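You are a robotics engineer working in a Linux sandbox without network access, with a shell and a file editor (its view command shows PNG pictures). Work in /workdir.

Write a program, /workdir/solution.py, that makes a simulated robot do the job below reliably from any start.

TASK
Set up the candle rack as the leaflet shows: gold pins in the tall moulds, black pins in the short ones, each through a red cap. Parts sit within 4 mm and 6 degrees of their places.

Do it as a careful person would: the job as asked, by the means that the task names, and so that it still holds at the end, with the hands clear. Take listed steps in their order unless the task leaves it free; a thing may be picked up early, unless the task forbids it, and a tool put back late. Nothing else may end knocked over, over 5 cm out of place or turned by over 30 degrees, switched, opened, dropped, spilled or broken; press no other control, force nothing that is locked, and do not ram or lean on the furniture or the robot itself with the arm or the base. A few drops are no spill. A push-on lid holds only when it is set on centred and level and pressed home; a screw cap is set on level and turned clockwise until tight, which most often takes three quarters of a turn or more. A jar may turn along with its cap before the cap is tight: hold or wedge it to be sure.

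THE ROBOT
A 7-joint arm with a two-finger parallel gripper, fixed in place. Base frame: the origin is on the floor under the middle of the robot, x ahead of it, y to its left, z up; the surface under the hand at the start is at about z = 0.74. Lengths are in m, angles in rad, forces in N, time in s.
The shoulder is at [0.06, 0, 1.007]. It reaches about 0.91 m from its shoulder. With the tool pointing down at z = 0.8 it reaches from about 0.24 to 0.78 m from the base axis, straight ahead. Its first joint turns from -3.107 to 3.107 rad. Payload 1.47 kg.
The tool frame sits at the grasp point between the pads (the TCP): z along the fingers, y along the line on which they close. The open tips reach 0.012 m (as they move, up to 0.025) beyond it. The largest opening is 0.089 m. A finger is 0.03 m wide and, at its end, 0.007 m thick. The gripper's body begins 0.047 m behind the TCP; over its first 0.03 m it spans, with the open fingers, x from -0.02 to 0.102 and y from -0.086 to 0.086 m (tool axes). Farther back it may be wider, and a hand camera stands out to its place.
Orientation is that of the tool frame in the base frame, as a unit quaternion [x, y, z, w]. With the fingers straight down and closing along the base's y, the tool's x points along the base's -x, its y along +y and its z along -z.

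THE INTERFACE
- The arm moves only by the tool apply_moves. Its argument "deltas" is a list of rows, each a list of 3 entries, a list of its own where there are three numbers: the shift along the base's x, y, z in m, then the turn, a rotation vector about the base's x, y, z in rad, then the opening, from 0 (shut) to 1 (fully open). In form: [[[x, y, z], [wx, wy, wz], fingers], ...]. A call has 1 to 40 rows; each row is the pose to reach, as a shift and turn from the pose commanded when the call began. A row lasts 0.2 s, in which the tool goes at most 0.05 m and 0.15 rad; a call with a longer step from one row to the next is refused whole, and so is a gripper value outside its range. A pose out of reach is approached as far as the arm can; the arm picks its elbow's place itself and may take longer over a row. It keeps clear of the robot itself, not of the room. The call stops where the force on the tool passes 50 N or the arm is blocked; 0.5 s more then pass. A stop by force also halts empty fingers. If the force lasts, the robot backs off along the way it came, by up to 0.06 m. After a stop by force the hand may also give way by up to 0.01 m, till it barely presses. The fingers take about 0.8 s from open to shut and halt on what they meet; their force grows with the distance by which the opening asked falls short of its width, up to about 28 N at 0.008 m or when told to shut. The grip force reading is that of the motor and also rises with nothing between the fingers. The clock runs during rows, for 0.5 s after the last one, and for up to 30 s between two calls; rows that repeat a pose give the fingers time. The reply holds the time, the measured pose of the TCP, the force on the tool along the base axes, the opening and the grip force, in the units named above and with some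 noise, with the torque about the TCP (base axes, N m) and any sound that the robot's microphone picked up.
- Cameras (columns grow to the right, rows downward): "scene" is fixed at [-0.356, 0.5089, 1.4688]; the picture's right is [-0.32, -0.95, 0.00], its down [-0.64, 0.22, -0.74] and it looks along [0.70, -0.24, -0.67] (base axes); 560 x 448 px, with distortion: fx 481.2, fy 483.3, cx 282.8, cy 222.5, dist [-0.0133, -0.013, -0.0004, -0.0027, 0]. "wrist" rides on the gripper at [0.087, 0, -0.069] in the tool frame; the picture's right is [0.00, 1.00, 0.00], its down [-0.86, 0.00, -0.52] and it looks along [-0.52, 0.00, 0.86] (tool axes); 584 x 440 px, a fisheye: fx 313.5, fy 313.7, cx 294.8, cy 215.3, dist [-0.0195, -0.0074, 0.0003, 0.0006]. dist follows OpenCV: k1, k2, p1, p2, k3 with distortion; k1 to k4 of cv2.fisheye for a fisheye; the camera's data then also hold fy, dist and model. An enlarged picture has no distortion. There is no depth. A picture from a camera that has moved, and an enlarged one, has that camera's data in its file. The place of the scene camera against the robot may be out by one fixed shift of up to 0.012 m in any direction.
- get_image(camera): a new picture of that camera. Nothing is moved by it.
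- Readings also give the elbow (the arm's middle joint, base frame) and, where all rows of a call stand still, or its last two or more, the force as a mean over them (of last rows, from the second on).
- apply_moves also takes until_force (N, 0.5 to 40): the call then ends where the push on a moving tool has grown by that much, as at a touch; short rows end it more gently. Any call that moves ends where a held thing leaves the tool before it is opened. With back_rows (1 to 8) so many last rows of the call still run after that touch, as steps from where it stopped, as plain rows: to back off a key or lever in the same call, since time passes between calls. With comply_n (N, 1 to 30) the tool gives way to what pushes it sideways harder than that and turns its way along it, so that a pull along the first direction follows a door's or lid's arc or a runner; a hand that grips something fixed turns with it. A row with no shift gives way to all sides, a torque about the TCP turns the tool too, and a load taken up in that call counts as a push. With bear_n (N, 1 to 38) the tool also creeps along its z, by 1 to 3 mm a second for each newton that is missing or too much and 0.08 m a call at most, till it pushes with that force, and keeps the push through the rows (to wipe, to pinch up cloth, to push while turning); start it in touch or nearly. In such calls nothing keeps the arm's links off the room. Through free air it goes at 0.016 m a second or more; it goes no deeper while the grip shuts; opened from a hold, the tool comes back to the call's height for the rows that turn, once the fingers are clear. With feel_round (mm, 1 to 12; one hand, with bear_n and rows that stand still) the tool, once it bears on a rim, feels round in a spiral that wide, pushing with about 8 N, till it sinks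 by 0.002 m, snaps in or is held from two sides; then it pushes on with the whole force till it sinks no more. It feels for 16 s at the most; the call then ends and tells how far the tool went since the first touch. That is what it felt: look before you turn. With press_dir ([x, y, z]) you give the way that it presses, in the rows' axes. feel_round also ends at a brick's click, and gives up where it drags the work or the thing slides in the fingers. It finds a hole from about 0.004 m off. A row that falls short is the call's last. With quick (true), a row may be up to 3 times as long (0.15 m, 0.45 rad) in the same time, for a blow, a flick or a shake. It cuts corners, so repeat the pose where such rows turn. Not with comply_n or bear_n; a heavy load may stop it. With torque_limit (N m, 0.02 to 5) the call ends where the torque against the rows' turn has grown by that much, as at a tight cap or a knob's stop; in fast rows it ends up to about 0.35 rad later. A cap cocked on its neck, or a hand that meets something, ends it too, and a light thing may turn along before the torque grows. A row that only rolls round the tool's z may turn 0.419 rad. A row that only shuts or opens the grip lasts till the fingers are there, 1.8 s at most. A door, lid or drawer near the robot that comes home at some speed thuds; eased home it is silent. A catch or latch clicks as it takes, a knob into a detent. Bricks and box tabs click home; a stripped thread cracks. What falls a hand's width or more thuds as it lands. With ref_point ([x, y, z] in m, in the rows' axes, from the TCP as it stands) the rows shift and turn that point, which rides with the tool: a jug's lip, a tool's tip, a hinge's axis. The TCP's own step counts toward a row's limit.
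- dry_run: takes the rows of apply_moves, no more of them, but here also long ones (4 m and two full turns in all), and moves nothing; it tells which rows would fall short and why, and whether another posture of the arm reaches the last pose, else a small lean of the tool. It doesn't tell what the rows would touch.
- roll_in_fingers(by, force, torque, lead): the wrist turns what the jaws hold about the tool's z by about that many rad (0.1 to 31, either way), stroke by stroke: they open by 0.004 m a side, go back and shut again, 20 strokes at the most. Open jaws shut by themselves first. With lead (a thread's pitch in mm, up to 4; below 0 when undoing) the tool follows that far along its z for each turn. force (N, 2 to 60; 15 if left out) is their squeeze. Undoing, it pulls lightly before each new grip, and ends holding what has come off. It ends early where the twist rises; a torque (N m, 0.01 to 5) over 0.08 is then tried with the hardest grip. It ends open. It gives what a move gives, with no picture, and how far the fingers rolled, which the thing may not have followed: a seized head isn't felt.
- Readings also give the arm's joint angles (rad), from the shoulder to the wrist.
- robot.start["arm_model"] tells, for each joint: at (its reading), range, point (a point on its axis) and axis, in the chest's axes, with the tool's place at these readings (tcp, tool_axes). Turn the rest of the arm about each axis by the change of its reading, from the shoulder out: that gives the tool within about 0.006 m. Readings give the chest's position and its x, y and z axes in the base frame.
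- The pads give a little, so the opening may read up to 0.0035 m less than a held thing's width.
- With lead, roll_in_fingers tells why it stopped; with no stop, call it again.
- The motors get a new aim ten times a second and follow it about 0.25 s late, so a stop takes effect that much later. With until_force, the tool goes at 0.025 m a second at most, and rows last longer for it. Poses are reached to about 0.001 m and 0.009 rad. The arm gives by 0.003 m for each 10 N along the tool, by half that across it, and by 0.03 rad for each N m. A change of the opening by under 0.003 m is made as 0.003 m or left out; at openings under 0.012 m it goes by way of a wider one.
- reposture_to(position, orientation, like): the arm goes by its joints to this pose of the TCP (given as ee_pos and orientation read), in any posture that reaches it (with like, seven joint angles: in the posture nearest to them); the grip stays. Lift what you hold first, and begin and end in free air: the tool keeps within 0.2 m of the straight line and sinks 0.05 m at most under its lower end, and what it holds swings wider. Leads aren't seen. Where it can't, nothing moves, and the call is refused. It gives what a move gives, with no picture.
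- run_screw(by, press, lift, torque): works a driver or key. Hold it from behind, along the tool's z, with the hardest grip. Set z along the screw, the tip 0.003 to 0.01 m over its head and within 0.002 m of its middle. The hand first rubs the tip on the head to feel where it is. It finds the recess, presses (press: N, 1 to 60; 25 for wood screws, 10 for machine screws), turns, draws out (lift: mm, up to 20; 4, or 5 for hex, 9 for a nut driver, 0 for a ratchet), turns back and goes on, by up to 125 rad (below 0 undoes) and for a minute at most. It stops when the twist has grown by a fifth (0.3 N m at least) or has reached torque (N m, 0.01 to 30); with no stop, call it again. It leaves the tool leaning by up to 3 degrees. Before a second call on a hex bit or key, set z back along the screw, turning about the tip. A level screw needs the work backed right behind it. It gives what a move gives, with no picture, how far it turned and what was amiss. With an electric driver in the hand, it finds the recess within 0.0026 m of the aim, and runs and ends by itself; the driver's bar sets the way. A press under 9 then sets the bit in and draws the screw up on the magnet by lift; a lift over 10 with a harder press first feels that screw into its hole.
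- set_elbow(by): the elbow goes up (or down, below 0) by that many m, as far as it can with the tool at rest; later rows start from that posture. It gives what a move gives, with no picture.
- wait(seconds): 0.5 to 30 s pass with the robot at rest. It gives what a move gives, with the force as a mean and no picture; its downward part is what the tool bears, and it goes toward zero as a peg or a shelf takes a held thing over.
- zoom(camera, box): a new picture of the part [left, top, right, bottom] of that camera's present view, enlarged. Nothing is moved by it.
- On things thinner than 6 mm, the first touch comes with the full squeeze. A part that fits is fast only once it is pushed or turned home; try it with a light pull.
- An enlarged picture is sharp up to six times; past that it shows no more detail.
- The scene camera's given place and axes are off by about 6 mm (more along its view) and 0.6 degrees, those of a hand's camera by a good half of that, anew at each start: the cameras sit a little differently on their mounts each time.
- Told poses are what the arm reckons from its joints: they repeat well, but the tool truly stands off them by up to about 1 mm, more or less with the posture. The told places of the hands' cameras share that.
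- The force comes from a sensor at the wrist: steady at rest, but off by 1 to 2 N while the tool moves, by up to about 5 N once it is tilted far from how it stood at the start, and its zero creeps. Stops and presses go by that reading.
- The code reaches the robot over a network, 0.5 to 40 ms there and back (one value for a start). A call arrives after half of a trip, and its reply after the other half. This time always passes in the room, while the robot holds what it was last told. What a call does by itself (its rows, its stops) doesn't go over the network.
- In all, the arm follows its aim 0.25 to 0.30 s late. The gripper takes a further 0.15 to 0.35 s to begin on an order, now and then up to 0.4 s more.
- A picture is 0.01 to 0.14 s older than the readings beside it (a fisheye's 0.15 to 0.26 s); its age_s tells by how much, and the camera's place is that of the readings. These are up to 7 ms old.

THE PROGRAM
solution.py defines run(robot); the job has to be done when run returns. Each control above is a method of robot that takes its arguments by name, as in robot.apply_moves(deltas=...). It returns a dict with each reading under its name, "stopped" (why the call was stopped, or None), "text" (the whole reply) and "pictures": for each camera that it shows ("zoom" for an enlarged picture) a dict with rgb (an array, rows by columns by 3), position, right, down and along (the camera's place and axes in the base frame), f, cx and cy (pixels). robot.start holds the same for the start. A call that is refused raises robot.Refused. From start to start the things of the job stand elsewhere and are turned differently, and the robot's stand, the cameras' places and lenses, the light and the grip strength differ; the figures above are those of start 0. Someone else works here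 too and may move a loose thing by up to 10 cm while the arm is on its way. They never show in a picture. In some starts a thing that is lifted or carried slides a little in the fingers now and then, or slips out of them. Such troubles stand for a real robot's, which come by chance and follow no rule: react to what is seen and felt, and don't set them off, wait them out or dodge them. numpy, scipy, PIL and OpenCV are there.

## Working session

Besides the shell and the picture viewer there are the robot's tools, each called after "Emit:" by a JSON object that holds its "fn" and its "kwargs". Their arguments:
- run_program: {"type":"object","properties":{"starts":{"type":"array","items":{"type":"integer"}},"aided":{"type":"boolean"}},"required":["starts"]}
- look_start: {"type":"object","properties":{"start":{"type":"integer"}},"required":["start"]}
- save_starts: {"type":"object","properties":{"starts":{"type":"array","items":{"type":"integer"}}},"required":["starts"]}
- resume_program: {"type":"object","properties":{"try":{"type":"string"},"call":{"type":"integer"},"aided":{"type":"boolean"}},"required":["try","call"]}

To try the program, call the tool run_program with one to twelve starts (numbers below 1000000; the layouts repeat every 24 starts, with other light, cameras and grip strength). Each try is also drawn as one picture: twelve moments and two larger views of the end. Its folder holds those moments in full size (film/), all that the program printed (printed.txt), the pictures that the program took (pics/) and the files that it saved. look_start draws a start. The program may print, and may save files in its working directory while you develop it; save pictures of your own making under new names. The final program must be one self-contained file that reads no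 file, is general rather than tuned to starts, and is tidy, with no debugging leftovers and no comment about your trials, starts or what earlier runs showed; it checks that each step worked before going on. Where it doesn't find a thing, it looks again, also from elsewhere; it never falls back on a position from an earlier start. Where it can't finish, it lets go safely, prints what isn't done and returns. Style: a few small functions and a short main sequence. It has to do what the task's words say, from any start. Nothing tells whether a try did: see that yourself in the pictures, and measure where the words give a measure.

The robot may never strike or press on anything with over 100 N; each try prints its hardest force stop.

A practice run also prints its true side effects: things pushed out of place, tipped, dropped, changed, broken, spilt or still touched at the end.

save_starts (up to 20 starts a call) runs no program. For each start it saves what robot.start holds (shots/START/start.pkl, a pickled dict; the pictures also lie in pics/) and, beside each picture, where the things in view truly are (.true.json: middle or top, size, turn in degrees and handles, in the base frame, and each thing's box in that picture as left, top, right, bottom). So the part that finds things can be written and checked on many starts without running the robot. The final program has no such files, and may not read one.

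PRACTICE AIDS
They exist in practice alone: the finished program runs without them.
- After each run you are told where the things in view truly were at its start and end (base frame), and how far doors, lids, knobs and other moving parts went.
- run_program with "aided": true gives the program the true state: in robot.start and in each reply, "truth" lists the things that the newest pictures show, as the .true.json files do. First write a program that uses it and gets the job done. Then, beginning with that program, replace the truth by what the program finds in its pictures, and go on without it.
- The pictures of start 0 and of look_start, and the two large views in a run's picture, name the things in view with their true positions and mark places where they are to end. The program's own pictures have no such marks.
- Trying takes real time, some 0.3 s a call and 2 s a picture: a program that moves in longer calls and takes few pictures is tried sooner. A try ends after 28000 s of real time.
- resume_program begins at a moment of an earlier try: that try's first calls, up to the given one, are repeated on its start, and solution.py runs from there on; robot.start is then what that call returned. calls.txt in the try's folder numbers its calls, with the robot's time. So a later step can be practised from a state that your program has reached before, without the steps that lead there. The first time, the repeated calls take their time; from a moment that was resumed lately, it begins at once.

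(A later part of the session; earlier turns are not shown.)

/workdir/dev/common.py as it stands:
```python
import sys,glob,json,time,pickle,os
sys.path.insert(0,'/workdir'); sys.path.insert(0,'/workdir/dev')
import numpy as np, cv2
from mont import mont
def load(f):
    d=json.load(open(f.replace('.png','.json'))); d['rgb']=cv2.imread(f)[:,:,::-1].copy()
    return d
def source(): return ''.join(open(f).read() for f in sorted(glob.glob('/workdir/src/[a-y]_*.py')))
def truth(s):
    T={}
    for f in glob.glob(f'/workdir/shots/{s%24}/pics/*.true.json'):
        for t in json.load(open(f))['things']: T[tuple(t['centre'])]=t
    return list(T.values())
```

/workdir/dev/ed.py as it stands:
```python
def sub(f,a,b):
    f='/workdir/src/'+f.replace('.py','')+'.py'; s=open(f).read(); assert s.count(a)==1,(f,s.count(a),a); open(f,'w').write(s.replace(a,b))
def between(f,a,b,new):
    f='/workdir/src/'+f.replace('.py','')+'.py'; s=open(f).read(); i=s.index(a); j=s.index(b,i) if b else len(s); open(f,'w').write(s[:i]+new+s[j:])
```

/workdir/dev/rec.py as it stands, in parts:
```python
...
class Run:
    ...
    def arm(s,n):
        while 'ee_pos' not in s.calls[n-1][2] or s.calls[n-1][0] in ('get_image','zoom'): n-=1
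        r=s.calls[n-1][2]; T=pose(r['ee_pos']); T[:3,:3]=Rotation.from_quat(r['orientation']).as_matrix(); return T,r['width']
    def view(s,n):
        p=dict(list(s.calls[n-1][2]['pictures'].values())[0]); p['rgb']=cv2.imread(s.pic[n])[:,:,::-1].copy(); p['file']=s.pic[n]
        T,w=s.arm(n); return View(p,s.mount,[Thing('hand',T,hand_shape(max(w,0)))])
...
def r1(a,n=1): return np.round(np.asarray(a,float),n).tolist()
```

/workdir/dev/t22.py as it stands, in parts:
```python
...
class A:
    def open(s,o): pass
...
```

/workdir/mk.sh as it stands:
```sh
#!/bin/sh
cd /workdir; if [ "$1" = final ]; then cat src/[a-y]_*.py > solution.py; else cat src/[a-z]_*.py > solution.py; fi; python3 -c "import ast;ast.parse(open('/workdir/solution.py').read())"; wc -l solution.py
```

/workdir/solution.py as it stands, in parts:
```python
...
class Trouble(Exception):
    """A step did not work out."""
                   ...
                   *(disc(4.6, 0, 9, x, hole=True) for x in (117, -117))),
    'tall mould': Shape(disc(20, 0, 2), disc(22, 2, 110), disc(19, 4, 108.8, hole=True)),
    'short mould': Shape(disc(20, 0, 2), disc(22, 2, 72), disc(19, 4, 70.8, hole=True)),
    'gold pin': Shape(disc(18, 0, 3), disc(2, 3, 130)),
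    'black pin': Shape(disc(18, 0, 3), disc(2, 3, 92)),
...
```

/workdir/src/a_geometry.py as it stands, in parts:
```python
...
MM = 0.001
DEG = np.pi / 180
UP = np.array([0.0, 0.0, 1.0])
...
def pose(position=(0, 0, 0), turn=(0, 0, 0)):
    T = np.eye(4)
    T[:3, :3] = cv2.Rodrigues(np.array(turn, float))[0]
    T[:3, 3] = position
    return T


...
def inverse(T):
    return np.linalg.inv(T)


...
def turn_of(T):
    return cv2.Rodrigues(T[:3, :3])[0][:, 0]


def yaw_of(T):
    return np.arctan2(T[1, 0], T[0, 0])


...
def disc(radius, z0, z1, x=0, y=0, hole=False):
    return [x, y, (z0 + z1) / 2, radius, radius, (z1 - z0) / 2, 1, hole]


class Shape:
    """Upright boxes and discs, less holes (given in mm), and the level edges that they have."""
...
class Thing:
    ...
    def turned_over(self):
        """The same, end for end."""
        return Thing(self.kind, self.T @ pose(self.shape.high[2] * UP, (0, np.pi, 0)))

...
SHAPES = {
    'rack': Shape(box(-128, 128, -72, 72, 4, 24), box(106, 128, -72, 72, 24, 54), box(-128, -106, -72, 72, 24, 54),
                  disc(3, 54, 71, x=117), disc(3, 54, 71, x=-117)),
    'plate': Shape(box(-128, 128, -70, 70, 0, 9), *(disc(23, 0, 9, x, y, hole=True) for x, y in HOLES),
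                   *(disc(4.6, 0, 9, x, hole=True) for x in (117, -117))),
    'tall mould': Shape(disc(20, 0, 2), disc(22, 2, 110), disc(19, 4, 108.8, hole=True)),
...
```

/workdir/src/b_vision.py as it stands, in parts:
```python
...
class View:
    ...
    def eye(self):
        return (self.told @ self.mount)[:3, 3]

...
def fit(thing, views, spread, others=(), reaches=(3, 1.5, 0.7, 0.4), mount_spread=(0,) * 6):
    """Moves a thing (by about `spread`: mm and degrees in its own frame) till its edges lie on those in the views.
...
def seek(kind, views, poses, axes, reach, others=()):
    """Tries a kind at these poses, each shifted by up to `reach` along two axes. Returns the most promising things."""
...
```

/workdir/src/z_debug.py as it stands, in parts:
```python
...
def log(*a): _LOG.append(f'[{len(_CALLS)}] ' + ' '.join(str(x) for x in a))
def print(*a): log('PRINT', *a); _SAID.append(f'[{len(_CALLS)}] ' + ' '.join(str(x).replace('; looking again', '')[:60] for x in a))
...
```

```bash
cd /workdir; grep -E "mould.*axis \[[^]]*, -1\.0\]" runs/0{15,16,17,18,20,26,27,30,31,32}*/log.txt | cut -c6-190
```

```text
015_start1/log.txt:[182]  fit L_eye_part tall mould q0.67 m48 d [0.4, -2.7, 0.3] [0.0, 0.0, 0.0] at [343.9, 528.1, 793.8] axis [0.0, 0.0, -1.0] rival tall mould m-50
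015_start4/log.txt:[229]  fit L_eye_part tall mould q0.17 m-34 d [1.1, 1.3, 0.1] [0.0, 0.0, 0.0] at [548.7, -380.0, 794.0] axis [0.0, -0.0, -1.0] rival tall mould m-44
015_start4/log.txt:[266]  fit L_eye_part tall mould q0.69 m52 d [-0.2, -0.4, 0.3] [0.0, 0.0, 0.0] at [551.1, -378.3, 793.8] axis [0.0, -0.0, -1.0] rival tall mould m49
015_start4/log.txt:[292]  fit L_eye_part tall mould q0.71 m55 d [0.1, -0.2, 0.3] [0.0, 0.0, 0.0] at [550.8, -378.6, 793.8] axis [0.0, -0.0, -1.0] rival tall mould m44
015_start4/log.txt:[318]  fit L_eye_part tall mould q0.70 m53 d [0.0, -0.1, 0.4] [0.0, 0.0, 0.0] at [551.0, -378.6, 793.7] axis [0.0, -0.0, -1.0] rival tall mould m46
015_start4/log.txt:[344]  fit L_eye_part tall mould q0.70 m54 d [-0.3, -0.1, 0.2] [0.0, 0.0, 0.0] at [551.0, -378.6, 793.9] axis [0.0, -0.0, -1.0] rival tall mould m46
015_start4/log.txt:[370]  fit L_eye_part tall mould q0.72 m57 d [0.1, 0.2, 0.1] [0.0, 0.0, 0.0] at [551.1, -378.6, 793.9] axis [0.0, -0.0, -1.0] rival tall mould m45
015_start4/log.txt:[396]  fit L_eye_part tall mould q0.70 m54 d [-0.3, -1.0, 0.3] [0.0, 0.0, 0.0] at [550.9, -378.5, 793.8] axis [0.0, -0.0, -1.0] rival tall mould m46
015_start4/log.txt:[422]  fit L_eye_part tall mould q0.70 m54 d [-0.1, 0.3, 0.1] [0.0, 0.0, 0.0] at [551.0, -378.4, 794.0] axis [0.0, -0.0, -1.0] rival tall mould m49
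015_start4/log.txt:[448]  fit L_eye_part tall mould q0.71 m56 d [-0.2, 0.0, 0.1] [0.0, 0.0, 0.0] at [551.1, -378.6, 793.9] axis [0.0, -0.0, -1.0] rival tall mould m48
015_start4/log.txt:[474]  fit L_eye_part tall mould q0.70 m53 d [-0.1, 0.0, 0.0] [0.0, 0.0, 0.0] at [551.1, -378.4, 794.0] axis [0.0, -0.0, -1.0] rival tall mould m44
015_start4/log.txt:[500]  fit L_eye_part tall mould q0.71 m55 d [-0.3, -0.4, 0.4] [0.0, 0.0, 0.0] at [551.2, -378.3, 793.7] axis [0.0, -0.0, -1.0] rival tall mould m41
015_start7/log.txt:[104]  fit L_eye_part tall mould q0.67 m49 d [0.1, 0.1, 0.3] [0.0, 0.0, 0.0] at [613.1, 198.5, 793.9] axis [0.0, 0.0, -1.0] rival tall mould m49
016_start1/log.txt:[102]  fit L_identify tall mould q0.20 m-66 d [1.0, -0.9, 3.1] [-0.2, -0.6, 0.0] at [447.4, 512.6, 791.1] axis [0.01, 0.0, -1.0] rival tall mould m-74
016_start1/log.txt:[177]  fit L_identify tall mould q0.14 m-78 d [-4.6, -5.2, 0.9] [-0.9, 1.7, -0.0] at [749.9, 57.8, 793.3] axis [-0.03, 0.02, -1.0] rival tall mould m-91
016_start1/log.txt:[195]  fit L_identify tall mould q0.08 m-89 d [1.0, 0.5, 0.9] [0.9, -0.2, 0.0] at [750.3, 57.3, 793.3] axis [0.0, -0.01, -1.0] rival tall mould m-99
016_start1/log.txt:[276]  fit L_identify tall mould q0.11 m-79 d [-0.4, 0.6, -0.3] [0.3, 0.3, 0.0] at [751.0, 58.7, 794.4] axis [-0.0, -0.0, -1.0] rival tall mould m-95
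016_start1/log.txt:[450]  fit L_identify tall mould q0.17 m-75 d [1.0, 0.1, 1.9] [0.1, 0.2, 0.0] at [762.0, 51.2, 792.3] axis [-0.0, -0.0, -1.0] rival tall mould m-99
016_start1/log.txt:[458]  fit L_identify tall mould q0.17 m-84 d [-0.1, -2.6, -0.8] [-0.5, 0.1, -0.0] at [729.4, 76.6, 794.9] axis [-0.0, 0.01, -1.0] rival tall mould m-147
016_start1/log.txt:[520]  fit L_identify tall mould q0.23 m-54 d [0.5, -1.1, 1.7] [-1.2, 0.6, -0.0] at [447.3, 514.6, 792.4] axis [-0.01, 0.02, -1.0] rival tall mould m-69
016_start1/log.txt:[537]  fit L_identify tall mould q0.12 m-82 d [-3.3, -4.4, 0.6] [-0.9, 1.5, -0.0] at [747.9, 58.8, 793.6] axis [-0.03, 0.02, -1.0] rival tall mould m-96
016_start1/log.txt:[545]  fit L_identify tall mould q0.18 m-81 d [0.1, -2.4, 0.4] [-0.7, 0.2, -0.0] at [729.5, 76.8, 793.7] axis [-0.0, 0.01, -1.0] rival tall mould m-114
016_start1/log.txt:[554]  fit L_identify tall mould q0.22 m-53 d [0.3, 1.5, 1.8] [0.0, -1.5, -0.0] at [584.8, 393.4, 855.4] axis [0.03, -0.0, -1.0] rival tall mould m-58
016_start1/log.txt:[577]  fit L_eye_part tall mould q0.56 m26 d [-1.4, 0.2, 0.2] [0.0, 0.0, 0.0] at [314.8, 521.6, 793.9] axis [0.0, 0.0, -1.0] rival tall mould m-4
016_start1/log.txt:[580]  fit L_eye_part tall mould q0.76 m29 d [-0.4, -0.1, 0.4] [0.0, 0.0, 0.0] at [315.1, 521.9, 793.5] axis [0.0, 0.0, -1.0] rival tall mould m-24
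016_start6/log.txt:[173]  fit L_eye_part short mould q0.09 m-32 d [2.3, 1.7, -0.0] [0.0, 0.0, 0.0] at [572.8, 253.6, 775.2] axis [0.0, 0.0, -1.0] rival short mould m-49
017_start1/log.txt:[112]  fit L_eye_part short mould q0.05 m-38 d [0.7, 0.3, -0.0] [0.0, 0.0, 0.0] at [305.5, 407.1, 775.6] axis [0.0, 0.0, -1.0] rival short mould m-62
017_start1/log.txt:[373]  fit L_identify short mould q0.07 m-87 d [-0.7, -4.8, 0.6] [-1.6, 0.3, -0.0] at [532.6, 25.1, 775.0] axis [-0.01, 0.03, -1.0] rival short mould m-98
017_start1/log.txt:[373]  fit L_identify short mould q0.08 m-86 d [0.3, 1.2, 0.5] [1.5, 0.1, 0.0] at [532.2, 25.4, 774.6] axis [-0.01, 0.0, -1.0] rival short mould m-124
017_start1/log.txt:[424]  fit L_eye_part short mould q0.82 m42 d [-0.2, 0.8, 0.1] [0.0, 0.0, 0.0] at [660.0, 299.4, 838.1] axis [-0.0, -0.02, -1.0] rival short mould m41
017_start1/log.txt:[532]  fit L_eye_part short mould q0.51 m17 d [1.7, 0.3, -0.2] [0.0, 0.0, 0.0] at [160.0, 569.7, 775.8] axis [0.0, 0.0, -1.0] rival short mould m-7
017_start1/log.txt:[674]  fit L_identify short mould q0.47 m28 d [-1.9, 0.1, -1.8] [0.4, 0.1, -0.0] at [160.2, 569.7, 777.4] axis [-0.0, -0.01, -1.0] rival short mould m-31
017_start1/log.txt:[674]  fit L_identify short mould q0.47 m27 d [0.0, 0.0, -0.1] [-0.0, -0.0, -0.0] at [160.2, 569.8, 777.5] axis [-0.0, -0.01, -1.0] rival short mould m-127
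017_start1/log.txt:[674] PICK short mould at [160.2, 569.8, 777.5] axis [-0.0, -0.01, -1.0] r 0.579
017_start1/log.txt:[678]  fit L_eye_part short mould q0.49 m13 d [2.3, 1.3, -0.0] [0.0, 0.0, 0.0] at [162.4, 572.9, 777.5] axis [-0.0, -0.01, -1.0] rival short mould m9
017_start1/log.txt:[706]  fit L_eye_part short mould q0.51 m17 d [1.4, -0.0, -0.0] [0.0, 0.0, 0.0] at [180.2, 566.0, 775.7] axis [0.0, 0.0, -1.0] rival short mould m-6
017_start1/log.txt:[709]  fit L_eye_part short mould q0.21 m-9 d [0.5, 0.4, -0.0] [0.0, 0.0, 0.0] at [179.7, 565.7, 775.7] axis [0.0, 0.0, -1.0] rival short mould m-41
017_start1/log.txt:[739]  fit L_identify short mould q0.09 m-81 d [1.8, 1.5, -0.3] [1.6, -0.2, -0.0] at [706.4, -175.8, 775.9] axis [0.0, -0.03, -1.0] rival short mould m-81
017_start1/log.txt:[739]  fit L_identify short mould q0.08 m-81 d [-0.6, -0.3, 0.5] [1.5, 0.3, -0.0] at [706.8, -177.1, 775.4] axis [-0.0, -0.06, -1.0] rival short mould m-94
017_start2/log.txt:[212]  fit L_eye_part tall mould q0.57 m27 d [0.7, 0.0, 0.7] [0.0, 0.0, 0.0] at [331.9, 514.5, 793.5] axis [0.0, 0.0, -1.0] rival tall mould m-8
017_start2/log.txt:[215]  fit L_eye_part tall mould q0.86 m36 d [0.3, -0.5, 0.5] [0.0, 0.0, 0.0] at [332.2, 514.0, 793.0] axis [0.0, 0.0, -1.0] rival tall mould m1
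017_start4/log.txt:[352]  fit L_eye_part short mould q0.42 m6 d [-0.3, 1.5, 0.5] [0.0, 0.0, 0.0] at [596.4, 311.5, 774.7] axis [0.0, 0.0, -1.0] rival short mould m-4
017_start4/log.txt:[355]  fit L_eye_part short mould q0.85 m34 d [0.8, 0.1, 0.5] [0.0, 0.0, 0.0] at [595.7, 311.1, 774.2] axis [0.0, 0.0, -1.0] rival short mould m0
017_start6/log.txt:[292]  fit L_eye_part short mould q0.48 m14 d [-1.9, 0.4, 0.1] [0.0, 0.0, 0.0] at [393.6, 371.3, 775.2] axis [0.0, 0.0, -1.0] rival short mould m-15
017_start6/log.txt:[295]  fit L_eye_part short mould q0.70 m25 d [-0.0, -0.1, 0.4] [0.0, 0.0, 0.0] at [393.7, 371.2, 774.8] axis [0.0, 0.0, -1.0] rival short mould m-24
018_start34/log.txt:[111]  fit L_eye_part short mould q0.24 m-15 d [0.2, 0.5, -0.0] [0.0, 0.0, 0.0] at [201.1, 260.6, 775.4] axis [0.0, 0.0, -1.0] rival short mould m-30
020_start50/log.txt:[236]  fit L_identify short mould q0.61 m65 d [1.3, -0.8, 2.1] [0.0, 0.1, -0.0] at [297.2, 740.6, 773.4] axis [-0.0, -0.0, -1.0] rival short mould m2
020_start50/log.txt:[236] PICK short mould at [297.2, 740.6, 773.4] axis [-0.0, -0.0, -1.0] r 0.778
020_start50/log.txt:[241]  fit L_eye_part short mould q0.78 m31 d [0.0, 0.1, 0.1] [0.0, 0.0, 0.0] at [297.2, 740.6, 773.3] axis [-0.0, -0.0, -1.0] rival short mould m0
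020_start51/log.txt:[359]  fit L_eye_part short mould q0.00 m-42 d [0.1, 0.1, -0.0] [0.0, 0.0, 0.0] at [340.4, 283.8, 776.0] axis [0.0, 0.0, -1.0] rival short mould m-62
020_start51/log.txt:[388]  fit L_identify short mould q0.71 m111 d [1.5, 1.1, 2.1] [0.1, -0.0, -0.0] at [440.4, 238.3, 773.9] axis [0.0, -0.0, -1.0] rival short mould m63
020_start51/log.txt:[388] PICK short mould at [440.4, 238.3, 773.9] axis [0.0, -0.0, -1.0] r 0.449
020_start51/log.txt:[392]  fit L_eye_part short mould q0.80 m32 d [0.0, -0.2, 0.1] [0.0, 0.0, 0.0] at [440.4, 238.1, 773.8] axis [0.0, -0.0, -1.0] rival short mould m0
020_start53/log.txt:[505]  fit L_identify short mould q0.28 m-28 d [-1.8, 0.7, -1.0] [-0.3, 0.0, 0.0] at [550.9, -261.5, 840.8] axis [-0.0, 0.0, -1.0] rival short mould m-33
020_start53/log.txt:[597]  fit L_identify short mould q0.22 m-53 d [0.4, 1.1, -2.0] [2.4, -0.1, 0.0] at [543.6, -559.0, 777.6] axis [0.0, -0.04, -1.0] rival short mould m-59
020_start53/log.txt:[597]  fit L_identify short mould q0.21 m-58 d [-0.2, -0.5, -0.4] [-0.3, 0.4, 0.0] at [543.6, -559.2, 778.0] axis [-0.0, -0.04, -1.0] rival short mould m-76
020_start53/log.txt:[639]  fit L_identify short mould q0.16 m-62 d [-1.2, 0.0, -2.3] [-0.1, 2.0, -0.0] at [351.6, -414.0, 777.9] axis [-0.03, 0.0, -1.0] rival short mould m-84
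020_start53/log.txt:[639]  fit L_identify short mould q0.15 m-64 d [-0.0, 0.0, 0.2] [-0.7, 0.8, 0.0] at [351.1, -413.5, 777.8] axis [-0.05, 0.02, -1.0] rival short mould m-103
020_start53/log.txt:[649]  fit L_identify short mould q0.29 m-26 d [-1.6, 1.0, 0.2] [1.3, 0.4, -0.0] at [550.3, -262.4, 839.6] axis [-0.01, -0.02, -1.0] rival short mould m-26
020_start53/log.txt:[704]  fit L_identify short mould q0.23 m-40 d [0.3, -0.9, -1.0] [-0.7, 0.1, -0.0] at [443.3, -675.7, 776.6] axis [-0.0, 0.01, -1.0] rival black pin m-48
020_start53/log.txt:[752]  fit L_identify short mould q0.19 m-62 d [1.5, 1.8, -2.7] [0.4, -0.2, -0.0] at [538.3, -557.1, 778.3] axis [0.0, -0.01, -1.0] rival short mould m-63
020_start53/log.txt:[752]  fit L_identify short mould q0.20 m-61 d [1.8, -0.3, -3.7] [-0.6, -1.3, -0.0] at [537.3, -557.0, 782.0] axis [0.03, 0.0, -1.0] rival short mould m-79
020_start53/log.txt:[760]  fit L_identify short mould q0.29 m-24 d [-1.4, 0.7, -1.5] [0.1, 0.6, 0.0] at [549.9, -261.8, 841.3] axis [-0.01, -0.0, -1.0] rival short mould m-24
020_start53/log.txt:[897]  fit L_identify short mould q0.18 m-67 d [0.5, 0.0, 0.3] [0.2, -1.3, 0.0] at [540.3, -558.6, 775.3] axis [0.02, -0.0, -1.0] rival short mould m-74
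020_start53/log.txt:[897]  fit L_identify short mould q0.16 m-73 d [0.7, -1.2, -0.7] [-0.6, -0.9, 0.0] at [540.1, -559.4, 776.0] axis [0.04, 0.01, -1.0] rival short mould m-88
020_start53/log.txt:[905]  fit L_identify short mould q0.28 m-27 d [-1.5, 0.5, -1.0] [-0.3, 0.3, 0.0] at [550.2, -261.7, 840.8] axis [-0.0, 0.0, -1.0] rival short mould m-29
020_start53/log.txt:[937]  fit L_identify short mould q0.24 m-47 d [-0.5, -1.4, -0.7] [-1.3, 1.4, -0.0] at [457.2, -632.5, 776.3] axis [-0.02, 0.02, -1.0] rival short mould m-70
020_start53/log.txt:[937]  fit L_identify short mould q0.23 m-47 d [0.1, -1.2, -1.0] [-2.0, 0.4, 0.0] at [456.8, -632.5, 777.4] axis [-0.03, 0.06, -1.0] rival short mould m-73
020_start53/log.txt:[1007]  fit L_identify short mould q0.25 m-41 d [-1.7, -1.4, -0.4] [-3.0, 1.7, -0.0] at [456.4, -633.4, 776.0] axis [-0.03, 0.05, -1.0] rival black pin m-42
020_start53/log.txt:[1062]  fit L_identify short mould q0.29 m-25 d [-1.7, 0.4, -0.6] [-0.4, 0.8, 0.0] at [549.9, -262.0, 840.4] axis [-0.01, 0.01, -1.0] rival short mould m-29
020_start53/log.txt:[1095]  fit L_identify short mould q0.28 m-28 d [-0.7, 1.1, -0.6] [-0.1, -0.8, -0.0] at [447.0, -673.8, 776.2] axis [0.01, 0.0, -1.0] rival short mould m-61
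020_start53/log.txt:[1095]  fit L_identify short mould q0.30 m-25 d [-0.0, 0.0, 0.0] [0.1, -0.4, -0.0] at [447.3, -673.9, 776.1] axis [0.02, -0.0, -1.0] rival short mould m-82
020_start53/log.txt:[1104]  fit L_identify short mould q0.19 m-60 d [0.1, -0.6, -0.6] [0.9, -1.0, -0.0] at [549.3, -553.7, 776.2] axis [0.02, -0.02, -1.0] rival short mould m-78
020_start53/log.txt:[1104]  fit L_identify short mould q0.16 m-70 d [-0.6, -0.0, 1.4] [0.8, -1.0, -0.0] at [550.5, -554.2, 774.9] axis [0.04, -0.03, -1.0] rival short mould m-110
020_start53/log.txt:[1302]  fit L_identify short mould q0.20 m-52 d [0.6, 1.8, 0.6] [1.4, -0.1, 0.0] at [371.9, -440.0, 775.0] axis [0.0, -0.02, -1.0] rival black pin m-52
020_start53/log.txt:[1302]  fit L_identify short mould q0.18 m-59 d [0.1, -0.1, -0.2] [0.0, -0.4, 0.0] at [372.1, -440.1, 775.2] axis [0.01, -0.02, -1.0] rival short mould m-66
020_start53/log.txt:[1353]  fit L_identify short mould q0.22 m-53 d [3.0, -0.3, 0.0] [1.5, -1.2, 0.0] at [538.5, -561.2, 775.6] axis [0.02, -0.03, -1.0] rival short mould m-77
020_start53/log.txt:[1353]  fit L_identify short mould q0.18 m-64 d [0.0, 0.1, -0.3] [0.1, 0.2, -0.0] at [538.4, -561.2, 775.8] axis [0.02, -0.03, -1.0] rival short mould m-85
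020_start53/log.txt:[1394]  fit L_identify short mould q0.24 m-44 d [-1.3, -1.1, 0.2] [-1.6, 1.5, -0.0] at [456.5, -633.9, 775.4] axis [-0.03, 0.03, -1.0] rival short mould m-69
020_start53/log.txt:[1394]  fit L_identify short mould q0.26 m-38 d [0.2, -0.3, 0.6] [-1.8, 1.7, -0.0] at [455.2, -633.0, 774.9] axis [-0.06, 0.06, -1.0] rival short mould m-75
020_start53/log.txt:[1402]  fit L_identify short mould q0.20 m-56 d [1.5, -0.7, -1.0] [0.6, -1.4, -0.0] at [548.2, -553.5, 776.6] axis [0.03, -0.01, -1.0] rival short mould m-80
020_start53/log.txt:[1402]  fit L_identify short mould q0.17 m-68 d [-0.6, -0.3, -0.7] [0.4, -2.6, -0.0] at [550.3, -554.0, 777.4] axis [0.07, -0.02, -1.0] rival short mould m-112
020_start53/log.txt:[1515]  fit L_identify short mould q0.17 m-64 d [0.4, -1.3, -0.6] [-0.4, -0.4, 0.0] at [515.3, -578.4, 776.2] axis [0.01, 0.01, -1.0] rival short mould m-73
020_start53/log.txt:[1515]  fit L_identify short mould q0.17 m-66 d [-1.0, -0.0, -0.2] [0.0, 0.9, 0.0] at [515.7, -578.4, 776.3] axis [-0.01, 0.01, -1.0] rival short mould m-90
020_start53/log.txt:[1524]  fit L_identify short mould q0.27 m-29 d [-2.2, -0.4, -0.7] [-0.1, 1.9, 0.0] at [550.0, -262.8, 840.5] axis [-0.03, 0.0, -1.0] rival short mould m-32
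020_start53/log.txt:[1555]  fit L_identify short mould q0.26 m-37 d [0.6, -0.2, -2.5] [0.9, -0.4, -0.0] at [446.3, -675.8, 778.1] axis [0.01, -0.02, -1.0] rival short mould m-69
020_start53/log.txt:[1555]  fit L_identify short mould q0.23 m-41 d [-0.1, 0.1, 0.1] [0.7, -0.1, 0.0] at [446.5, -676.2, 778.0] axis [0.01, -0.03, -1.0] rival short mould m-68
020_start53/log.txt:[1564]  fit L_identify short mould q0.17 m-65 d [0.7, -1.0, 1.4] [0.1, -0.7, -0.0] at [549.0, -553.5, 774.2] axis [0.01, -0.0, -1.0] rival short mould m-81
020_start53/log.txt:[1564]  fit L_identify short mould q0.18 m-63 d [0.0, 0.0, -0.1] [0.4, -2.8, -0.0] at [550.7, -553.8, 774.4] axis [0.06, -0.01, -1.0] rival short mould m-113
< truncated lines 90-105 >
...uld q0.11 m-89 d [-0.4, -0.1, 0.2] [-0.6, 0.2, 0.0] at [693.5, -40.1, 791.8] axis [-0.0, 0.01, -1.0] rival tall mould m-133
020_start58/log.txt:[363]  fit L_identify tall mould q0.11 m-85 d [3.0, 5.5, -1.0] [2.1, -0.7, 0.0] at [724.0, 218.7, 795.6] axis [0.01, -0.04, -1.0] rival tall mould m-147
020_start58/log.txt:[363]  fit L_identify tall mould q0.10 m-91 d [2.2, 2.5, 0.9] [0.3, -0.5, 0.0] at [722.3, 220.9, 794.6] axis [0.02, -0.04, -1.0] rival tall mould m-111
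020_start58/log.txt:[430]  fit L_identify tall mould q0.21 m-69 d [1.4, 0.8, -3.1] [-0.1, -0.4, -0.0] at [700.5, 232.9, 797.7] axis [0.01, 0.0, -1.0] rival tall mould m-132
020_start58/log.txt:[430]  fit L_identify tall mould q0.21 m-69 d [0.1, 0.0, 0.1] [0.0, -0.1, -0.0] at [700.5, 232.9, 797.6] axis [0.01, 0.0, -1.0] rival tall mould m-112
020_start58/log.txt:[499]  fit L_identify tall mould q0.22 m-53 d [0.1, -0.2, -2.8] [0.1, 0.4, -0.0] at [845.9, 88.9, 797.4] axis [-0.01, -0.0, -1.0] rival tall mould m-87
020_start58/log.txt:[499]  fit L_identify tall mould q0.21 m-58 d [-0.2, 0.0, -0.4] [-0.0, 0.2, 0.0] at [846.0, 88.9, 797.8] axis [-0.01, -0.0, -1.0] rival tall mould m-124
020_start58/log.txt:[509]  fit L_identify tall mould q0.18 m-80 d [-0.8, 0.7, 1.0] [0.0, -0.0, 0.0] at [705.3, 234.4, 793.5] axis [0.0, -0.0, -1.0] rival tall mould m-146
020_start58/log.txt:[509]  fit L_identify tall mould q0.18 m-79 d [-0.1, -0.0, 0.0] [0.0, -0.0, -0.0] at [705.4, 234.4, 793.5] axis [0.0, -0.0, -1.0] rival tall mould m-114
026_start74/log.txt:[132]  fit L_eye_part short mould q0.03 m-39 d [-0.1, 0.0, 0.0] [0.0, 0.0, 0.0] at [443.1, 599.9, 775.3] axis [0.0, 0.0, -1.0] rival short mould m-63
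026_start82/log.txt:[136]  fit L_eye_part short mould q0.02 m-41 d [0.6, 1.2, -0.0] [0.0, 0.0, 0.0] at [284.4, 387.3, 775.3] axis [0.0, 0.0, -1.0] rival short mould m-62
027_start100/log.txt:[124]  fit L_eye_part short mould q0.08 m-33 d [0.0, 0.4, 0.0] [0.0, 0.0, 0.0] at [512.1, 446.8, 775.6] axis [0.0, 0.0, -1.0] rival short mould m-52
027_start96/log.txt:[164]  fit L_eye_part short mould q0.09 m-31 d [-0.1, -1.3, -0.0] [0.0, 0.0, 0.0] at [518.9, 480.0, 775.6] axis [0.0, 0.0, -1.0] rival short mould m-48
030_start22/log.txt:[87]  fit L_identify tall mould q0.21 m-68 d [-0.3, -1.4, -0.1] [0.2, 1.0, -0.0] at [436.7, 472.1, 795.2] axis [-0.02, -0.0, -1.0] rival tall mould m-82
031_start13/log.txt:[149]  fit L_eye_part short mould q0.05 m-38 d [-0.3, -0.2, 0.0] [0.0, 0.0, 0.0] at [132.1, 398.6, 775.4] axis [0.0, 0.0, -1.0] rival short mould m-56
031_start18/log.txt:[183]  fit L_recognise tall mould q0.36 m-3 d [2.9, 2.9, -4.0] [3.4, -1.4, -0.0] at [689.6, 541.5, 798.2] axis [0.02, -0.06, -1.0] rival tall mould m-11
031_start18/log.txt:[183]  fit L_recognise tall mould q0.38 m0 d [-1.4, -0.1, -1.9] [0.1, 1.6, 0.0] at [689.4, 541.5, 800.1] axis [-0.0, -0.06, -1.0] rival tall mould m-5
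031_start18/log.txt:[183] PICK tall mould at [689.4, 541.5, 800.1] axis [-0.0, -0.06, -1.0] r 0.83
031_start18/log.txt:[187]  fit L_eye_part tall mould q0.37 m1 d [-1.3, 1.3, 0.0] [0.0, 0.0, 0.0] at [697.4, 536.3, 800.0] axis [-0.0, -0.06, -1.0] rival tall mould m-25
031_start18/log.txt:[258]  fit L_recognise tall mould q0.49 m23 d [-1.5, 0.6, -2.4] [1.5, 0.9, -0.0] at [692.0, 539.8, 796.5] axis [-0.02, -0.03, -1.0] rival tall mould m12
031_start18/log.txt:[258]  fit L_recognise tall mould q0.49 m23 d [-2.1, 5.3, 0.8] [2.8, 1.1, -0.0] at [693.0, 542.3, 795.7] axis [-0.03, -0.08, -1.0] rival tall mould m20
031_start18/log.txt:[258] PICK tall mould at [693.0, 542.3, 795.7] axis [-0.03, -0.08, -1.0] r 0.834
031_start18/log.txt:[262]  fit L_eye_part tall mould q0.51 m16 d [0.1, 0.0, -0.0] [0.0, 0.0, 0.0] at [693.9, 540.3, 795.8] axis [-0.03, -0.08, -1.0] rival tall mould m-2
031_start21/log.txt:[217]  fit L_eye_part tall mould q0.53 m21 d [-1.5, 0.0, 0.1] [0.0, 0.0, 0.0] at [500.7, -491.6, 794.5] axis [0.0, -0.0, -1.0] rival tall mould m-2
031_start21/log.txt:[219]  fit L_eye_part tall mould q0.42 m7 d [-1.7, -0.2, 0.5] [0.0, 0.0, 0.0] at [501.8, -492.9, 794.0] axis [0.0, -0.0, -1.0] rival tall mould m-15
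031_start21/log.txt:[248] PICK tall mould at [501.6, -490.5, 794.6] axis [0.0, 0.0, -1.0] r 0.66
031_start21/log.txt:[253]  fit L_eye_part tall mould q0.49 m16 d [-0.3, 0.3, 0.4] [0.0, 0.0, 0.0] at [502.1, -490.5, 794.2] axis [0.0, 0.0, -1.0] rival tall mould m-17
031_start21/log.txt:[260] PICK tall mould at [501.6, -490.5, 794.6] axis [0.0, 0.0, -1.0] r 0.66
031_start21/log.txt:[264]  fit L_eye_part tall mould q0.42 m7 d [0.1, -0.8, 0.5] [0.0, 0.0, 0.0] at [501.0, -491.0, 794.1] axis [0.0, 0.0, -1.0] rival tall mould m-13
031_start21/log.txt:[271] PICK tall mould at [501.6, -490.5, 794.6] axis [0.0, 0.0, -1.0] r 0.66
031_start21/log.txt:[275]  fit L_eye_part tall mould q0.78 m56 d [0.4, 0.2, 1.0] [0.0, 0.0, 0.0] at [501.4, -490.1, 793.6] axis [0.0, 0.0, -1.0] rival tall mould m23
031_start21/log.txt:[282] PICK tall mould at [501.6, -490.5, 794.6] axis [0.0, 0.0, -1.0] r 0.66
031_start21/log.txt:[286]  fit L_eye_part tall mould q0.45 m10 d [0.5, 0.4, 0.5] [0.0, 0.0, 0.0] at [502.6, -490.8, 794.1] axis [0.0, 0.0, -1.0] rival tall mould m-20
031_start21/log.txt:[293] PICK tall mould at [501.6, -490.5, 794.6] axis [0.0, 0.0, -1.0] r 0.66
031_start21/log.txt:[297]  fit L_eye_part tall mould q0.45 m11 d [-1.3, 0.2, 0.1] [0.0, 0.0, 0.0] at [500.7, -489.2, 794.5] axis [0.0, 0.0, -1.0] rival tall mould m-7
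031_start21/log.txt:[304] PICK tall mould at [501.6, -490.5, 794.6] axis [0.0, 0.0, -1.0] r 0.66
031_start21/log.txt:[308]  fit L_eye_part tall mould q0.37 m0 d [0.1, -0.0, 0.5] [0.0, 0.0, 0.0] at [503.5, -491.4, 794.1] axis [0.0, 0.0, -1.0] rival tall mould m-17
031_start21/log.txt:[401]  fit L_recognise tall mould q0.58 m75 d [0.7, 5.4, 3.2] [0.3, -0.0, 0.0] at [501.4, -491.0, 791.4] axis [0.0, -0.01, -1.0] rival tall mould m1
031_start21/log.txt:[401] PICK tall mould at [501.4, -491.0, 791.4] axis [0.0, -0.01, -1.0] r 0.66
031_start21/log.txt:[405]  fit L_eye_part tall mould q0.77 m55 d [-0.5, 0.6, -0.0] [0.0, 0.0, 0.0] at [502.2, -490.9, 791.4] axis [0.0, -0.01, -1.0] rival tall mould m16
031_start21/log.txt:[412] PICK tall mould at [501.6, -490.5, 794.6] axis [0.0, 0.0, -1.0] r 0.66
031_start21/log.txt:[416]  fit L_eye_part tall mould q0.42 m6 d [-1.5, 1.1, 0.5] [0.0, 0.0, 0.0] at [503.4, -490.8, 794.1] axis [0.0, 0.0, -1.0] rival tall mould m-12
031_start21/log.txt:[449]  fit L_recognise tall mould q0.10 m-113 d [-0.7, -1.7, -0.9] [-0.3, 0.0, -0.0] at [661.3, -232.4, 795.5] axis [-0.0, 0.01, -1.0] rival tall mould m-117
031_start21/log.txt:[509]  fit L_recognise tall mould q0.54 m61 d [0.0, 5.4, 2.8] [0.2, 0.2, 0.0] at [502.5, -490.3, 791.8] axis [-0.0, -0.0, -1.0] rival tall mould m-5
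031_start21/log.txt:[509]  fit L_recognise tall mould q0.56 m67 d [-0.0, 0.0, 0.0] [0.0, 0.0, -0.0] at [502.5, -490.3, 791.8] axis [-0.0, -0.0, -1.0] rival tall mould m1
031_start21/log.txt:[509] PICK tall mould at [502.5, -490.3, 791.8] axis [-0.0, -0.0, -1.0] r 0.66
031_start21/log.txt:[513]  fit L_eye_part tall mould q0.77 m55 d [0.2, -0.1, -0.1] [0.0, 0.0, 0.0] at [502.2, -490.2, 791.9] axis [-0.0, -0.0, -1.0] rival tall mould m20
031_start21/log.txt:[520] PICK tall mould at [501.6, -490.5, 794.6] axis [0.0, 0.0, -1.0] r 0.66
031_start21/log.txt:[524]  fit L_eye_part tall mould q0.46 m12 d [0.6, 0.6, 0.3] [0.0, 0.0, 0.0] at [502.7, -490.6, 794.3] axis [0.0, 0.0, -1.0] rival tall mould m-13
031_start21/log.txt:[531] PICK tall mould at [501.6, -490.5, 794.6] axis [0.0, 0.0, -1.0] r 0.66
031_start21/log.txt:[535]  fit L_eye_part tall mould q0.48 m15 d [-0.6, -0.2, -0.2] [0.0, 0.0, 0.0] at [499.9, -489.1, 794.8] axis [0.0, 0.0, -1.0] rival tall mould m-5
031_start21/log.txt:[542] PICK tall mould at [501.6, -490.5, 794.6] axis [0.0, 0.0, -1.0] r 0.66
031_start21/log.txt:[546]  fit L_eye_part tall mould q0.50 m18 d [-2.5, 0.8, 0.5] [0.0, 0.0, 0.0] at [504.0, -491.7, 794.1] axis [0.0, 0.0, -1.0] rival tall mould m-12
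031_start21/log.txt:[553] PICK tall mould at [501.6, -490.5, 794.6] axis [0.0, 0.0, -1.0] r 0.66
031_start21/log.txt:[557]  fit L_eye_part tall mould q0.42 m7 d [-0.0, -0.9, 0.4] [0.0, 0.0, 0.0] at [502.0, -491.2, 794.2] axis [0.0, 0.0, -1.0] rival tall mould m-13
031_start21/log.txt:[564] PICK tall mould at [501.6, -490.5, 794.6] axis [0.0, 0.0, -1.0] r 0.66
031_start21/log.txt:[568]  fit L_eye_part tall mould q0.47 m14 d [0.2, 0.9, 0.4] [0.0, 0.0, 0.0] at [501.1, -489.7, 794.2] axis [0.0, 0.0, -1.0] rival tall mould m-12
031_start21/log.txt:[575] PICK tall mould at [501.6, -490.5, 794.6] axis [0.0, 0.0, -1.0] r 0.66
031_start21/log.txt:[579]  fit L_eye_part tall mould q0.50 m17 d [-0.4, -0.0, -0.2] [0.0, 0.0, 0.0] at [499.9, -488.8, 794.8] axis [0.0, 0.0, -1.0] rival tall mould m-4
031_start21/log.txt:[586] PICK tall mould at [501.6, -490.5, 794.6] axis [0.0, 0.0, -1.0] r 0.66
031_start21/log.txt:[590]  fit L_eye_part tall mould q0.50 m18 d [-1.4, 1.2, 0.0] [0.0, 0.0, 0.0] at [503.5, -490.6, 794.6] axis [0.0, 0.0, -1.0] rival tall mould m-8
031_start21/log.txt:[597] PICK tall mould at [501.6, -490.5, 794.6] axis [0.0, 0.0, -1.0] r 0.66
031_start21/log.txt:[601]  fit L_eye_part tall mould q0.45 m11 d [-2.0, 0.2, 0.5] [0.0, 0.0, 0.0] at [503.2, -491.8, 794.1] axis [0.0, 0.0, -1.0] rival tall mould m-9
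031_start21/log.txt:[608] PICK tall mould at [501.6, -490.5, 794.6] axis [0.0, 0.0, -1.0] r 0.66
031_start21/log.txt:[612]  fit L_eye_part tall mould q0.46 m12 d [0.3, 0.2, 0.6] [0.0, 0.0, 0.0] at [501.6, -490.1, 794.0] axis [0.0, 0.0, -1.0] rival tall mould m-13
031_start21/log.txt:[620] PICK tall mould at [501.6, -490.5, 794.6] axis [0.0, 0.0, -1.0] r 0.66
031_start21/log.txt:[624]  fit L_eye_part tall mould q0.48 m15 d [-0.3, 0.2, 0.5] [0.0, 0.0, 0.0] at [502.0, -490.5, 794.1] axis [0.0, 0.0, -1.0] rival tall mould m-14
031_start21/log.txt:[631] PICK tall mould at [501.6, -490.5, 794.6] axis [0.0, 0.0, -1.0] r 0.66
031_start21/log.txt:[635]  fit L_eye_part tall mould q0.43 m8 d [0.2, 0.4, 0.4] [0.0, 0.0, 0.0] at [502.8, -490.1, 794.2] axis [0.0, 0.0, -1.0] rival tall mould m-6
031_start21/log.txt:[642] PICK tall mould at [501.6, -490.5, 794.6] axis [0.0, 0.0, -1.0] r 0.66
031_start21/log.txt:[646]  fit L_eye_part tall mould q0.47 m14 d [0.4, 0.4, 0.4] [0.0, 0.0, 0.0] at [502.6, -489.9, 794.2] axis [0.0, 0.0, -1.0] rival tall mould m-10
031_start21/log.txt:[653] PICK tall mould at [501.6, -490.5, 794.6] axis [0.0, 0.0, -1.0] r 0.66
031_start21/log.txt:[657]  fit L_eye_part tall mould q0.48 m15 d [0.5, 0.1, 0.5] [0.0, 0.0, 0.0] at [501.4, -490.0, 794.1] axis [0.0, 0.0, -1.0] rival tall mould m-16
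031_start21/log.txt:[664] PICK tall mould at [501.6, -490.5, 794.6] axis [0.0, 0.0, -1.0] r 0.66
031_start21/log.txt:[668]  fit L_eye_part tall mould q0.42 m6 d [0.1, 0.2, 0.4] [0.0, 0.0, 0.0] at [501.7, -490.2, 794.2] axis [0.0, 0.0, -1.0] rival tall mould m-27
031_start21/log.txt:[749]  fit L_recognise tall mould q0.72 m132 d [-0.5, 8.7, 2.3] [0.0, 0.1, 0.0] at [499.7, -489.2, 792.3] axis [-0.0, -0.0, -1.0] rival tall mould m67
031_start21/log.txt:[749] PICK tall mould at [499.7, -489.2, 792.3] axis [-0.0, -0.0, -1.0] r 0.658
031_start21/log.txt:[753]  fit L_eye_part tall mould q0.81 m60 d [-0.7, 0.1, 0.3] [0.0, 0.0, 0.0] at [500.2, -489.6, 791.9] axis [-0.0, -0.0, -1.0] rival tall mould m35
031_start21/log.txt:[760] PICK tall mould at [501.6, -490.5, 794.6] axis [0.0, 0.0, -1.0] r 0.66
031_start21/log.txt:[764]  fit L_eye_part tall mould q0.46 m12 d [0.4, 0.4, 0.5] [0.0, 0.0, 0.0] at [503.6, -490.9, 794.1] axis [0.0, 0.0, -1.0] rival tall mould m-15
031_start21/log.txt:[771] PICK tall mould at [501.6, -490.5, 794.6] axis [0.0, 0.0, -1.0] r 0.66
031_start21/log.txt:[775]  fit L_eye_part tall mould q0.50 m17 d [0.5, -0.2, 0.5] [0.0, 0.0, 0.0] at [502.2, -490.3, 794.1] axis [0.0, 0.0, -1.0] rival tall mould m-9
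031_start21/log.txt:[782] PICK tall mould at [501.6, -490.5, 794.6] axis [0.0, 0.0, -1.0] r 0.66
031_start21/log.txt:[786]  fit L_eye_part tall mould q0.48 m15 d [0.4, 0.0, 0.5] [0.0, 0.0, 0.0] at [502.3, -490.2, 794.1] axis [0.0, 0.0, -1.0] rival tall mould m-17
031_start21/log.txt:[793] PICK tall mould at [501.6, -490.5, 794.6] axis [0.0, 0.0, -1.0] r 0.66
031_start21/log.txt:[797]  fit L_eye_part tall mould q0.44 m9 d [-0.6, -0.6, 0.5] [0.0, 0.0, 0.0] at [501.7, -491.3, 794.1] axis [0.0, 0.0, -1.0] rival tall mould m-10
031_start21/log.txt:[804] PICK tall mould at [501.6, -490.5, 794.6] axis [0.0, 0.0, -1.0] r 0.66
031_start21/log.txt:[808]  fit L_eye_part tall mould q0.44 m9 d [-0.2, -0.6, 0.4] [0.0, 0.0, 0.0] at [502.3, -490.1, 794.2] axis [0.0, 0.0, -1.0] rival tall mould m-15
031_start21/log.txt:[816] PICK tall mould at [501.6, -490.5, 794.6] axis [0.0, 0.0, -1.0] r 0.66
031_start21/log.txt:[820]  fit L_eye_part tall mould q0.49 m16 d [0.6, 0.0, 0.6] [0.0, 0.0, 0.0] at [501.2, -490.1, 794.0] axis [0.0, 0.0, -1.0] rival tall mould m-6
031_start21/log.txt:[827] PICK tall mould at [501.6, -490.5, 794.6] axis [0.0, 0.0, -1.0] r 0.66
031_start21/log.txt:[831]  fit L_eye_part tall mould q0.84 m65 d [0.4, 0.0, 1.0] [0.0, 0.0, 0.0] at [501.4, -490.1, 793.6] axis [0.0, 0.0, -1.0] rival tall mould m34
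031_start21/log.txt:[838] PICK tall mould at [501.6, -490.5, 794.6] axis [0.0, 0.0, -1.0] r 0.66
031_start21/log.txt:[842]  fit L_eye_part tall mould q0.42 m7 d [-1.5, -0.6, 0.5] [0.0, 0.0, 0.0] at [502.3, -491.9, 794.1] axis [0.0, 0.0, -1.0] rival tall mould m-15
031_start21/log.txt:[849] PICK tall mould at [501.6, -490.5, 794.6] axis [0.0, 0.0, -1.0] r 0.66
031_start21/log.txt:[853]  fit L_eye_part tall mould q0.47 m14 d [-0.1, 0.9, 0.5] [0.0, 0.0, 0.0] at [502.4, -489.9, 794.1] axis [0.0, 0.0, -1.0] rival tall mould m-18
031_start21/log.txt:[860] PICK tall mould at [501.6, -490.5, 794.6] axis [0.0, 0.0, -1.0] r 0.66
031_start21/log.txt:[864]  fit L_eye_part tall mould q0.50 m18 d [-0.3, 1.1, 0.4] [0.0, 0.0, 0.0] at [502.6, -489.9, 794.2] axis [0.0, 0.0, -1.0] rival tall mould m-12
031_start21/log.txt:[871] PICK tall mould at [501.6, -490.5, 794.6] axis [0.0, 0.0, -1.0] r 0.66
031_start21/log.txt:[875]  fit L_eye_part tall mould q0.46 m12 d [-0.2, 0.9, 0.5] [0.0, 0.0, 0.0] at [502.3, -490.0, 794.1] axis [0.0, 0.0, -1.0] rival tall mould m-11
031_start21/log.txt:[882] PICK tall mould at [501.6, -490.5, 794.6] axis [0.0, 0.0, -1.0] r 0.66
031_start21/log.txt:[886]  fit L_eye_part tall mould q0.47 m13 d [-0.1, 0.3, 0.5] [0.0, 0.0, 0.0] at [501.9, -490.3, 794.1] axis [0.0, 0.0, -1.0] rival tall mould m-11
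031_start21/log.txt:[893] PICK tall mould at [501.6, -490.5, 794.6] axis [0.0, 0.0, -1.0] r 0.66
031_start21/log.txt:[897]  fit L_eye_part tall mould q0.46 m12 d [0.4, -0.3, 0.5] [0.0, 0.0, 0.0] at [501.1, -490.4, 794.0] axis [0.0, 0.0, -1.0] rival tall mould m-7
032_start112/log.txt:[139]  fit L_eye_part short mould q0.05 m-38 d [0.6, 0.2, -0.1] [0.0, 0.0, 0.0] at [372.6, 493.5, 775.0] axis [0.0, 0.0, -1.0] rival short mould m-56
```

```bash
cd /workdir/dev; cat > t37.py <<'E'
from rec import *
import re,sys,collections
V={'old':lambda h:Shape(disc(22,0,h),disc(19,4,h-1.2,hole=True)),
   'chamfer':lambda h:Shape(disc(20,0,2),disc(22,2,h),disc(19,4,h-1.2,hole=True)),
   'foot':lambda h:Shape(disc(1,0,2),disc(22,2,h),disc(19,6,h-1.2,hole=True)),
   'foot5':lambda h:Shape(disc(1,0,4),disc(22,2,h),disc(19,5.5,h-1.2,hole=True))}
name=sys.argv[1]
SHAPES['tall mould'],SHAPES['short mould']=V[name](110),V[name](72)
def margin(R,n,kind,at,flip):
    h=SHAPES[kind].high[2]; v=R.view(n); Tn,_=R.arm(n)
    T=pose(np.array(at)*MM-h/2*UP,yaw_of(Tn)*UP)
    gs=[Thing(kind,T),*seek(kind,[v],[T],np.eye(3)[:2],.012)[:3]]; fl=[g.turned_over() for g in gs]
    up,dn=(max((fit(g,[v],(3,3,.5,0,0,0))-.4).sum() for g in G) for G in (gs,fl))
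    return up-dn
up=[]
for f in sorted(glob.glob('/workdir/runs/033*/log.txt')+glob.glob('/workdir/runs/032*/log.txt')):
    R=Run(f.split('/')[3]); z=None
    for l in open(f):
        m=re.match(r'\[\d+\] PICK (\w+ mould) at (\[.*?\]) r',l)
        if m: z=eval(m[2])[2]
        elif 'PICK' in l: z=None
        m=re.match(r'\[(\d+)\]\s+fit L_eye_part (\w+ mould) q(\S+).* at (\[.*?\]) .*rival',l)
        if m and z and float(m[3])>.6: up.append(margin(R,int(m[1]),m[2],eval(m[4])[:2]+[z],False))
up=np.sort(up); print(name,'upright',len(up),r1(up[:10],0),np.median(up))
dn=[]
for run,ns in {'017_start2':(212,215),'017_start4':(352,355),'017_start6':(292,295),'016_start1':(577,580),'020_start50':(241,),'020_start51':(392,),'031_start21':(217,219,253,275,405,513,753,831)}.items():
    R=Run(run)
    for l in open(R.dir+'/log.txt'):
        m=re.match(r'\[(\d+)\]\s+fit L_eye_part (\w+ mould) q(\S+).* at (\[.*?\]) .*rival',l)
        if m and int(m[1]) in ns: dn.append(-margin(R,int(m[1]),m[2],eval(m[4])[:2]+[794 if m[2][0]=='t' else 775],True))
print(name,'upside down',r1(dn,0))
res=collections.defaultdict(list)
for d in sorted(glob.glob('/workdir/runs/032*/log.txt')):
    R=Run(d.split('/')[3]); held=None
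    for l in open(d):
        m=re.match(r'\[(\d+)\]\s+fit L_eye_part (\w+ mould) q.* at (\[.*?\]) (rival|$)',l)
        if m: eye=m
        m=re.match(r'\[(\d+)\]\s+held',l)
        if m: held=int(m[1])
        m=re.match(r'\[(\d+)\]\s+fit measure_grip (\w+ mould)',l)
        if m and held:
            h=110 if m[2][0]=='t' else 72; n=int(m[1]); v=R.view(n); Tp,_=R.arm(held); Tn,_=R.arm(n); held=None
            ve=R.view(int(eye[1]))
            t=Thing(m[2],pose(np.array(eval(eye[3]))*MM-h/2*MM*UP,yaw_of(Tp)*UP)); T0=t.T.copy()
            qe=fit(t,[ve],(3,3,.5,0,0,0)).mean(); de=(inverse(T0)@t.T)[:3,3]/MM
            g=inverse(Tp)@t.T; g[1,3]=0; t.T=Tn@g; T0=t.T.copy()
            q=fit(t,[v],(2,1,0,.5,1.5,0)).mean(); D=inverse(T0)@t.T
            res[m[2]].append((qe,de[0],de[2],q,D[0,3]/MM,turn_of(D)[1]/DEG))
for k in sorted(res): a=np.array(res[k]); print(name,k,len(a),'median',r1(np.median(a,0),2))
E
for v in old chamfer foot foot5; do python3 t37.py $v > /tmp/t37_$v.txt 2>&1 & done; wait; tail -n 6 /tmp/t37_*.txt | cut -c1-200
```

```text
==> /tmp/t37_chamfer.txt <==
chamfer upright 170 [-22.0, -20.0, -19.0, -16.0, -14.0, -14.0, -12.0, -9.0, -8.0, -7.0] 6.5
chamfer upside down [90.0, 83.0, 86.0, 85.0, 76.0, 81.0, 94.0, 94.0, 88.0, 67.0, 72.0, 89.0, 84.0, 43.0, 94.0, 92.0, 85.0, 45.0]
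chamfer short mould 36 median [0.93, -0.03, -0.04, 0.82, 0.08, 0.16]
chamfer tall mould 36 median [0.89, -0.04, -0.04, 0.75, -0.1, -0.04]

==> /tmp/t37_foot.txt <==
foot upright 170 [17.0, 18.0, 18.0, 21.0, 22.0, 23.0, 23.0, 23.0, 24.0, 24.0] 46.39999999999999
foot upside down [60.0, 55.0, 56.0, 57.0, 47.0, 50.0, 64.0, 68.0, 60.0, 35.0, 46.0, 63.0, 58.0, 15.0, 66.0, 64.0, 60.0, 17.0]
foot short mould 36 median [0.94, -0.04, -0.04, 0.83, 0.08, 0.16]
foot tall mould 36 median [0.88, -0.04, -0.04, 0.75, -0.1, -0.04]

==> /tmp/t37_foot5.txt <==
foot5 upright 170 [14.0, 19.0, 20.0, 22.0, 22.0, 23.0, 24.0, 24.0, 25.0, 25.0] 46.7
foot5 upside down [53.0, 56.0, 54.0, 57.0, 43.0, 50.0, 57.0, 64.0, 61.0, 35.0, 44.0, 60.0, 54.0, 11.0, 63.0, 61.0, 57.0, 14.0]
foot5 short mould 36 median [0.93, -0.04, -0.03, 0.83, 0.08, 0.16]
foot5 tall mould 36 median [0.88, -0.04, -0.04, 0.75, -0.1, -0.04]

==> /tmp/t37_old.txt <==
old upright 170 [5.0, 8.0, 8.0, 8.0, 8.0, 9.0, 9.0, 10.0, 11.0, 12.0] 21.400000000000006
old upside down [52.0, 54.0, 24.0, 54.0, 28.0, 51.0, 34.0, 58.0, 47.0, 38.0, 32.0, 36.0, 50.0, 28.0, 26.0, 24.0, 27.0, 32.0]
old short mould 36 median [0.91, -0.0, -0.02, 0.79, -0.75, 0.68]
old tall mould 36 median [0.89, -0.0, -0.01, 0.77, -0.71, 0.39]
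```

```bash
cd /workdir/dev; python3 - <<'E'
from ed import *
sub('a_geometry',"""    'tall mould': Shape(disc(20, 0, 2), disc(22, 2, 110), disc(19, 4, 108.8, hole=True)),
    'short mould': Shape(disc(20, 0, 2), disc(22, 2, 72), disc(19, 4, 70.8, hole=True)),
""","""    # A mould's closed end is bevelled: its edge shows 2 mm up, and a stub stands in for what lies below.
    'tall mould': Shape(disc(1, 0, 2), disc(22, 2, 110), disc(19, 6, 108.8, hole=True)),
    'short mould': Shape(disc(1, 0, 2), disc(22, 2, 72), disc(19, 6, 70.8, hole=True)),
""")
E
cd ..; ./mk.sh; (echo "SEED = 5; SEATCHECK = False"; cat dev/stress.py; cat <<'E'
_P = {'plate': 0, 'tall mould': .55, 'short mould': .55}
_install = install
def install(bench, kind, base, seat_on):
    if 'pin' in kind: raise Trouble('enough')
    return _install(bench, kind, base, seat_on)
E
) >> solution.py
```

```text
1401 solution.py
```

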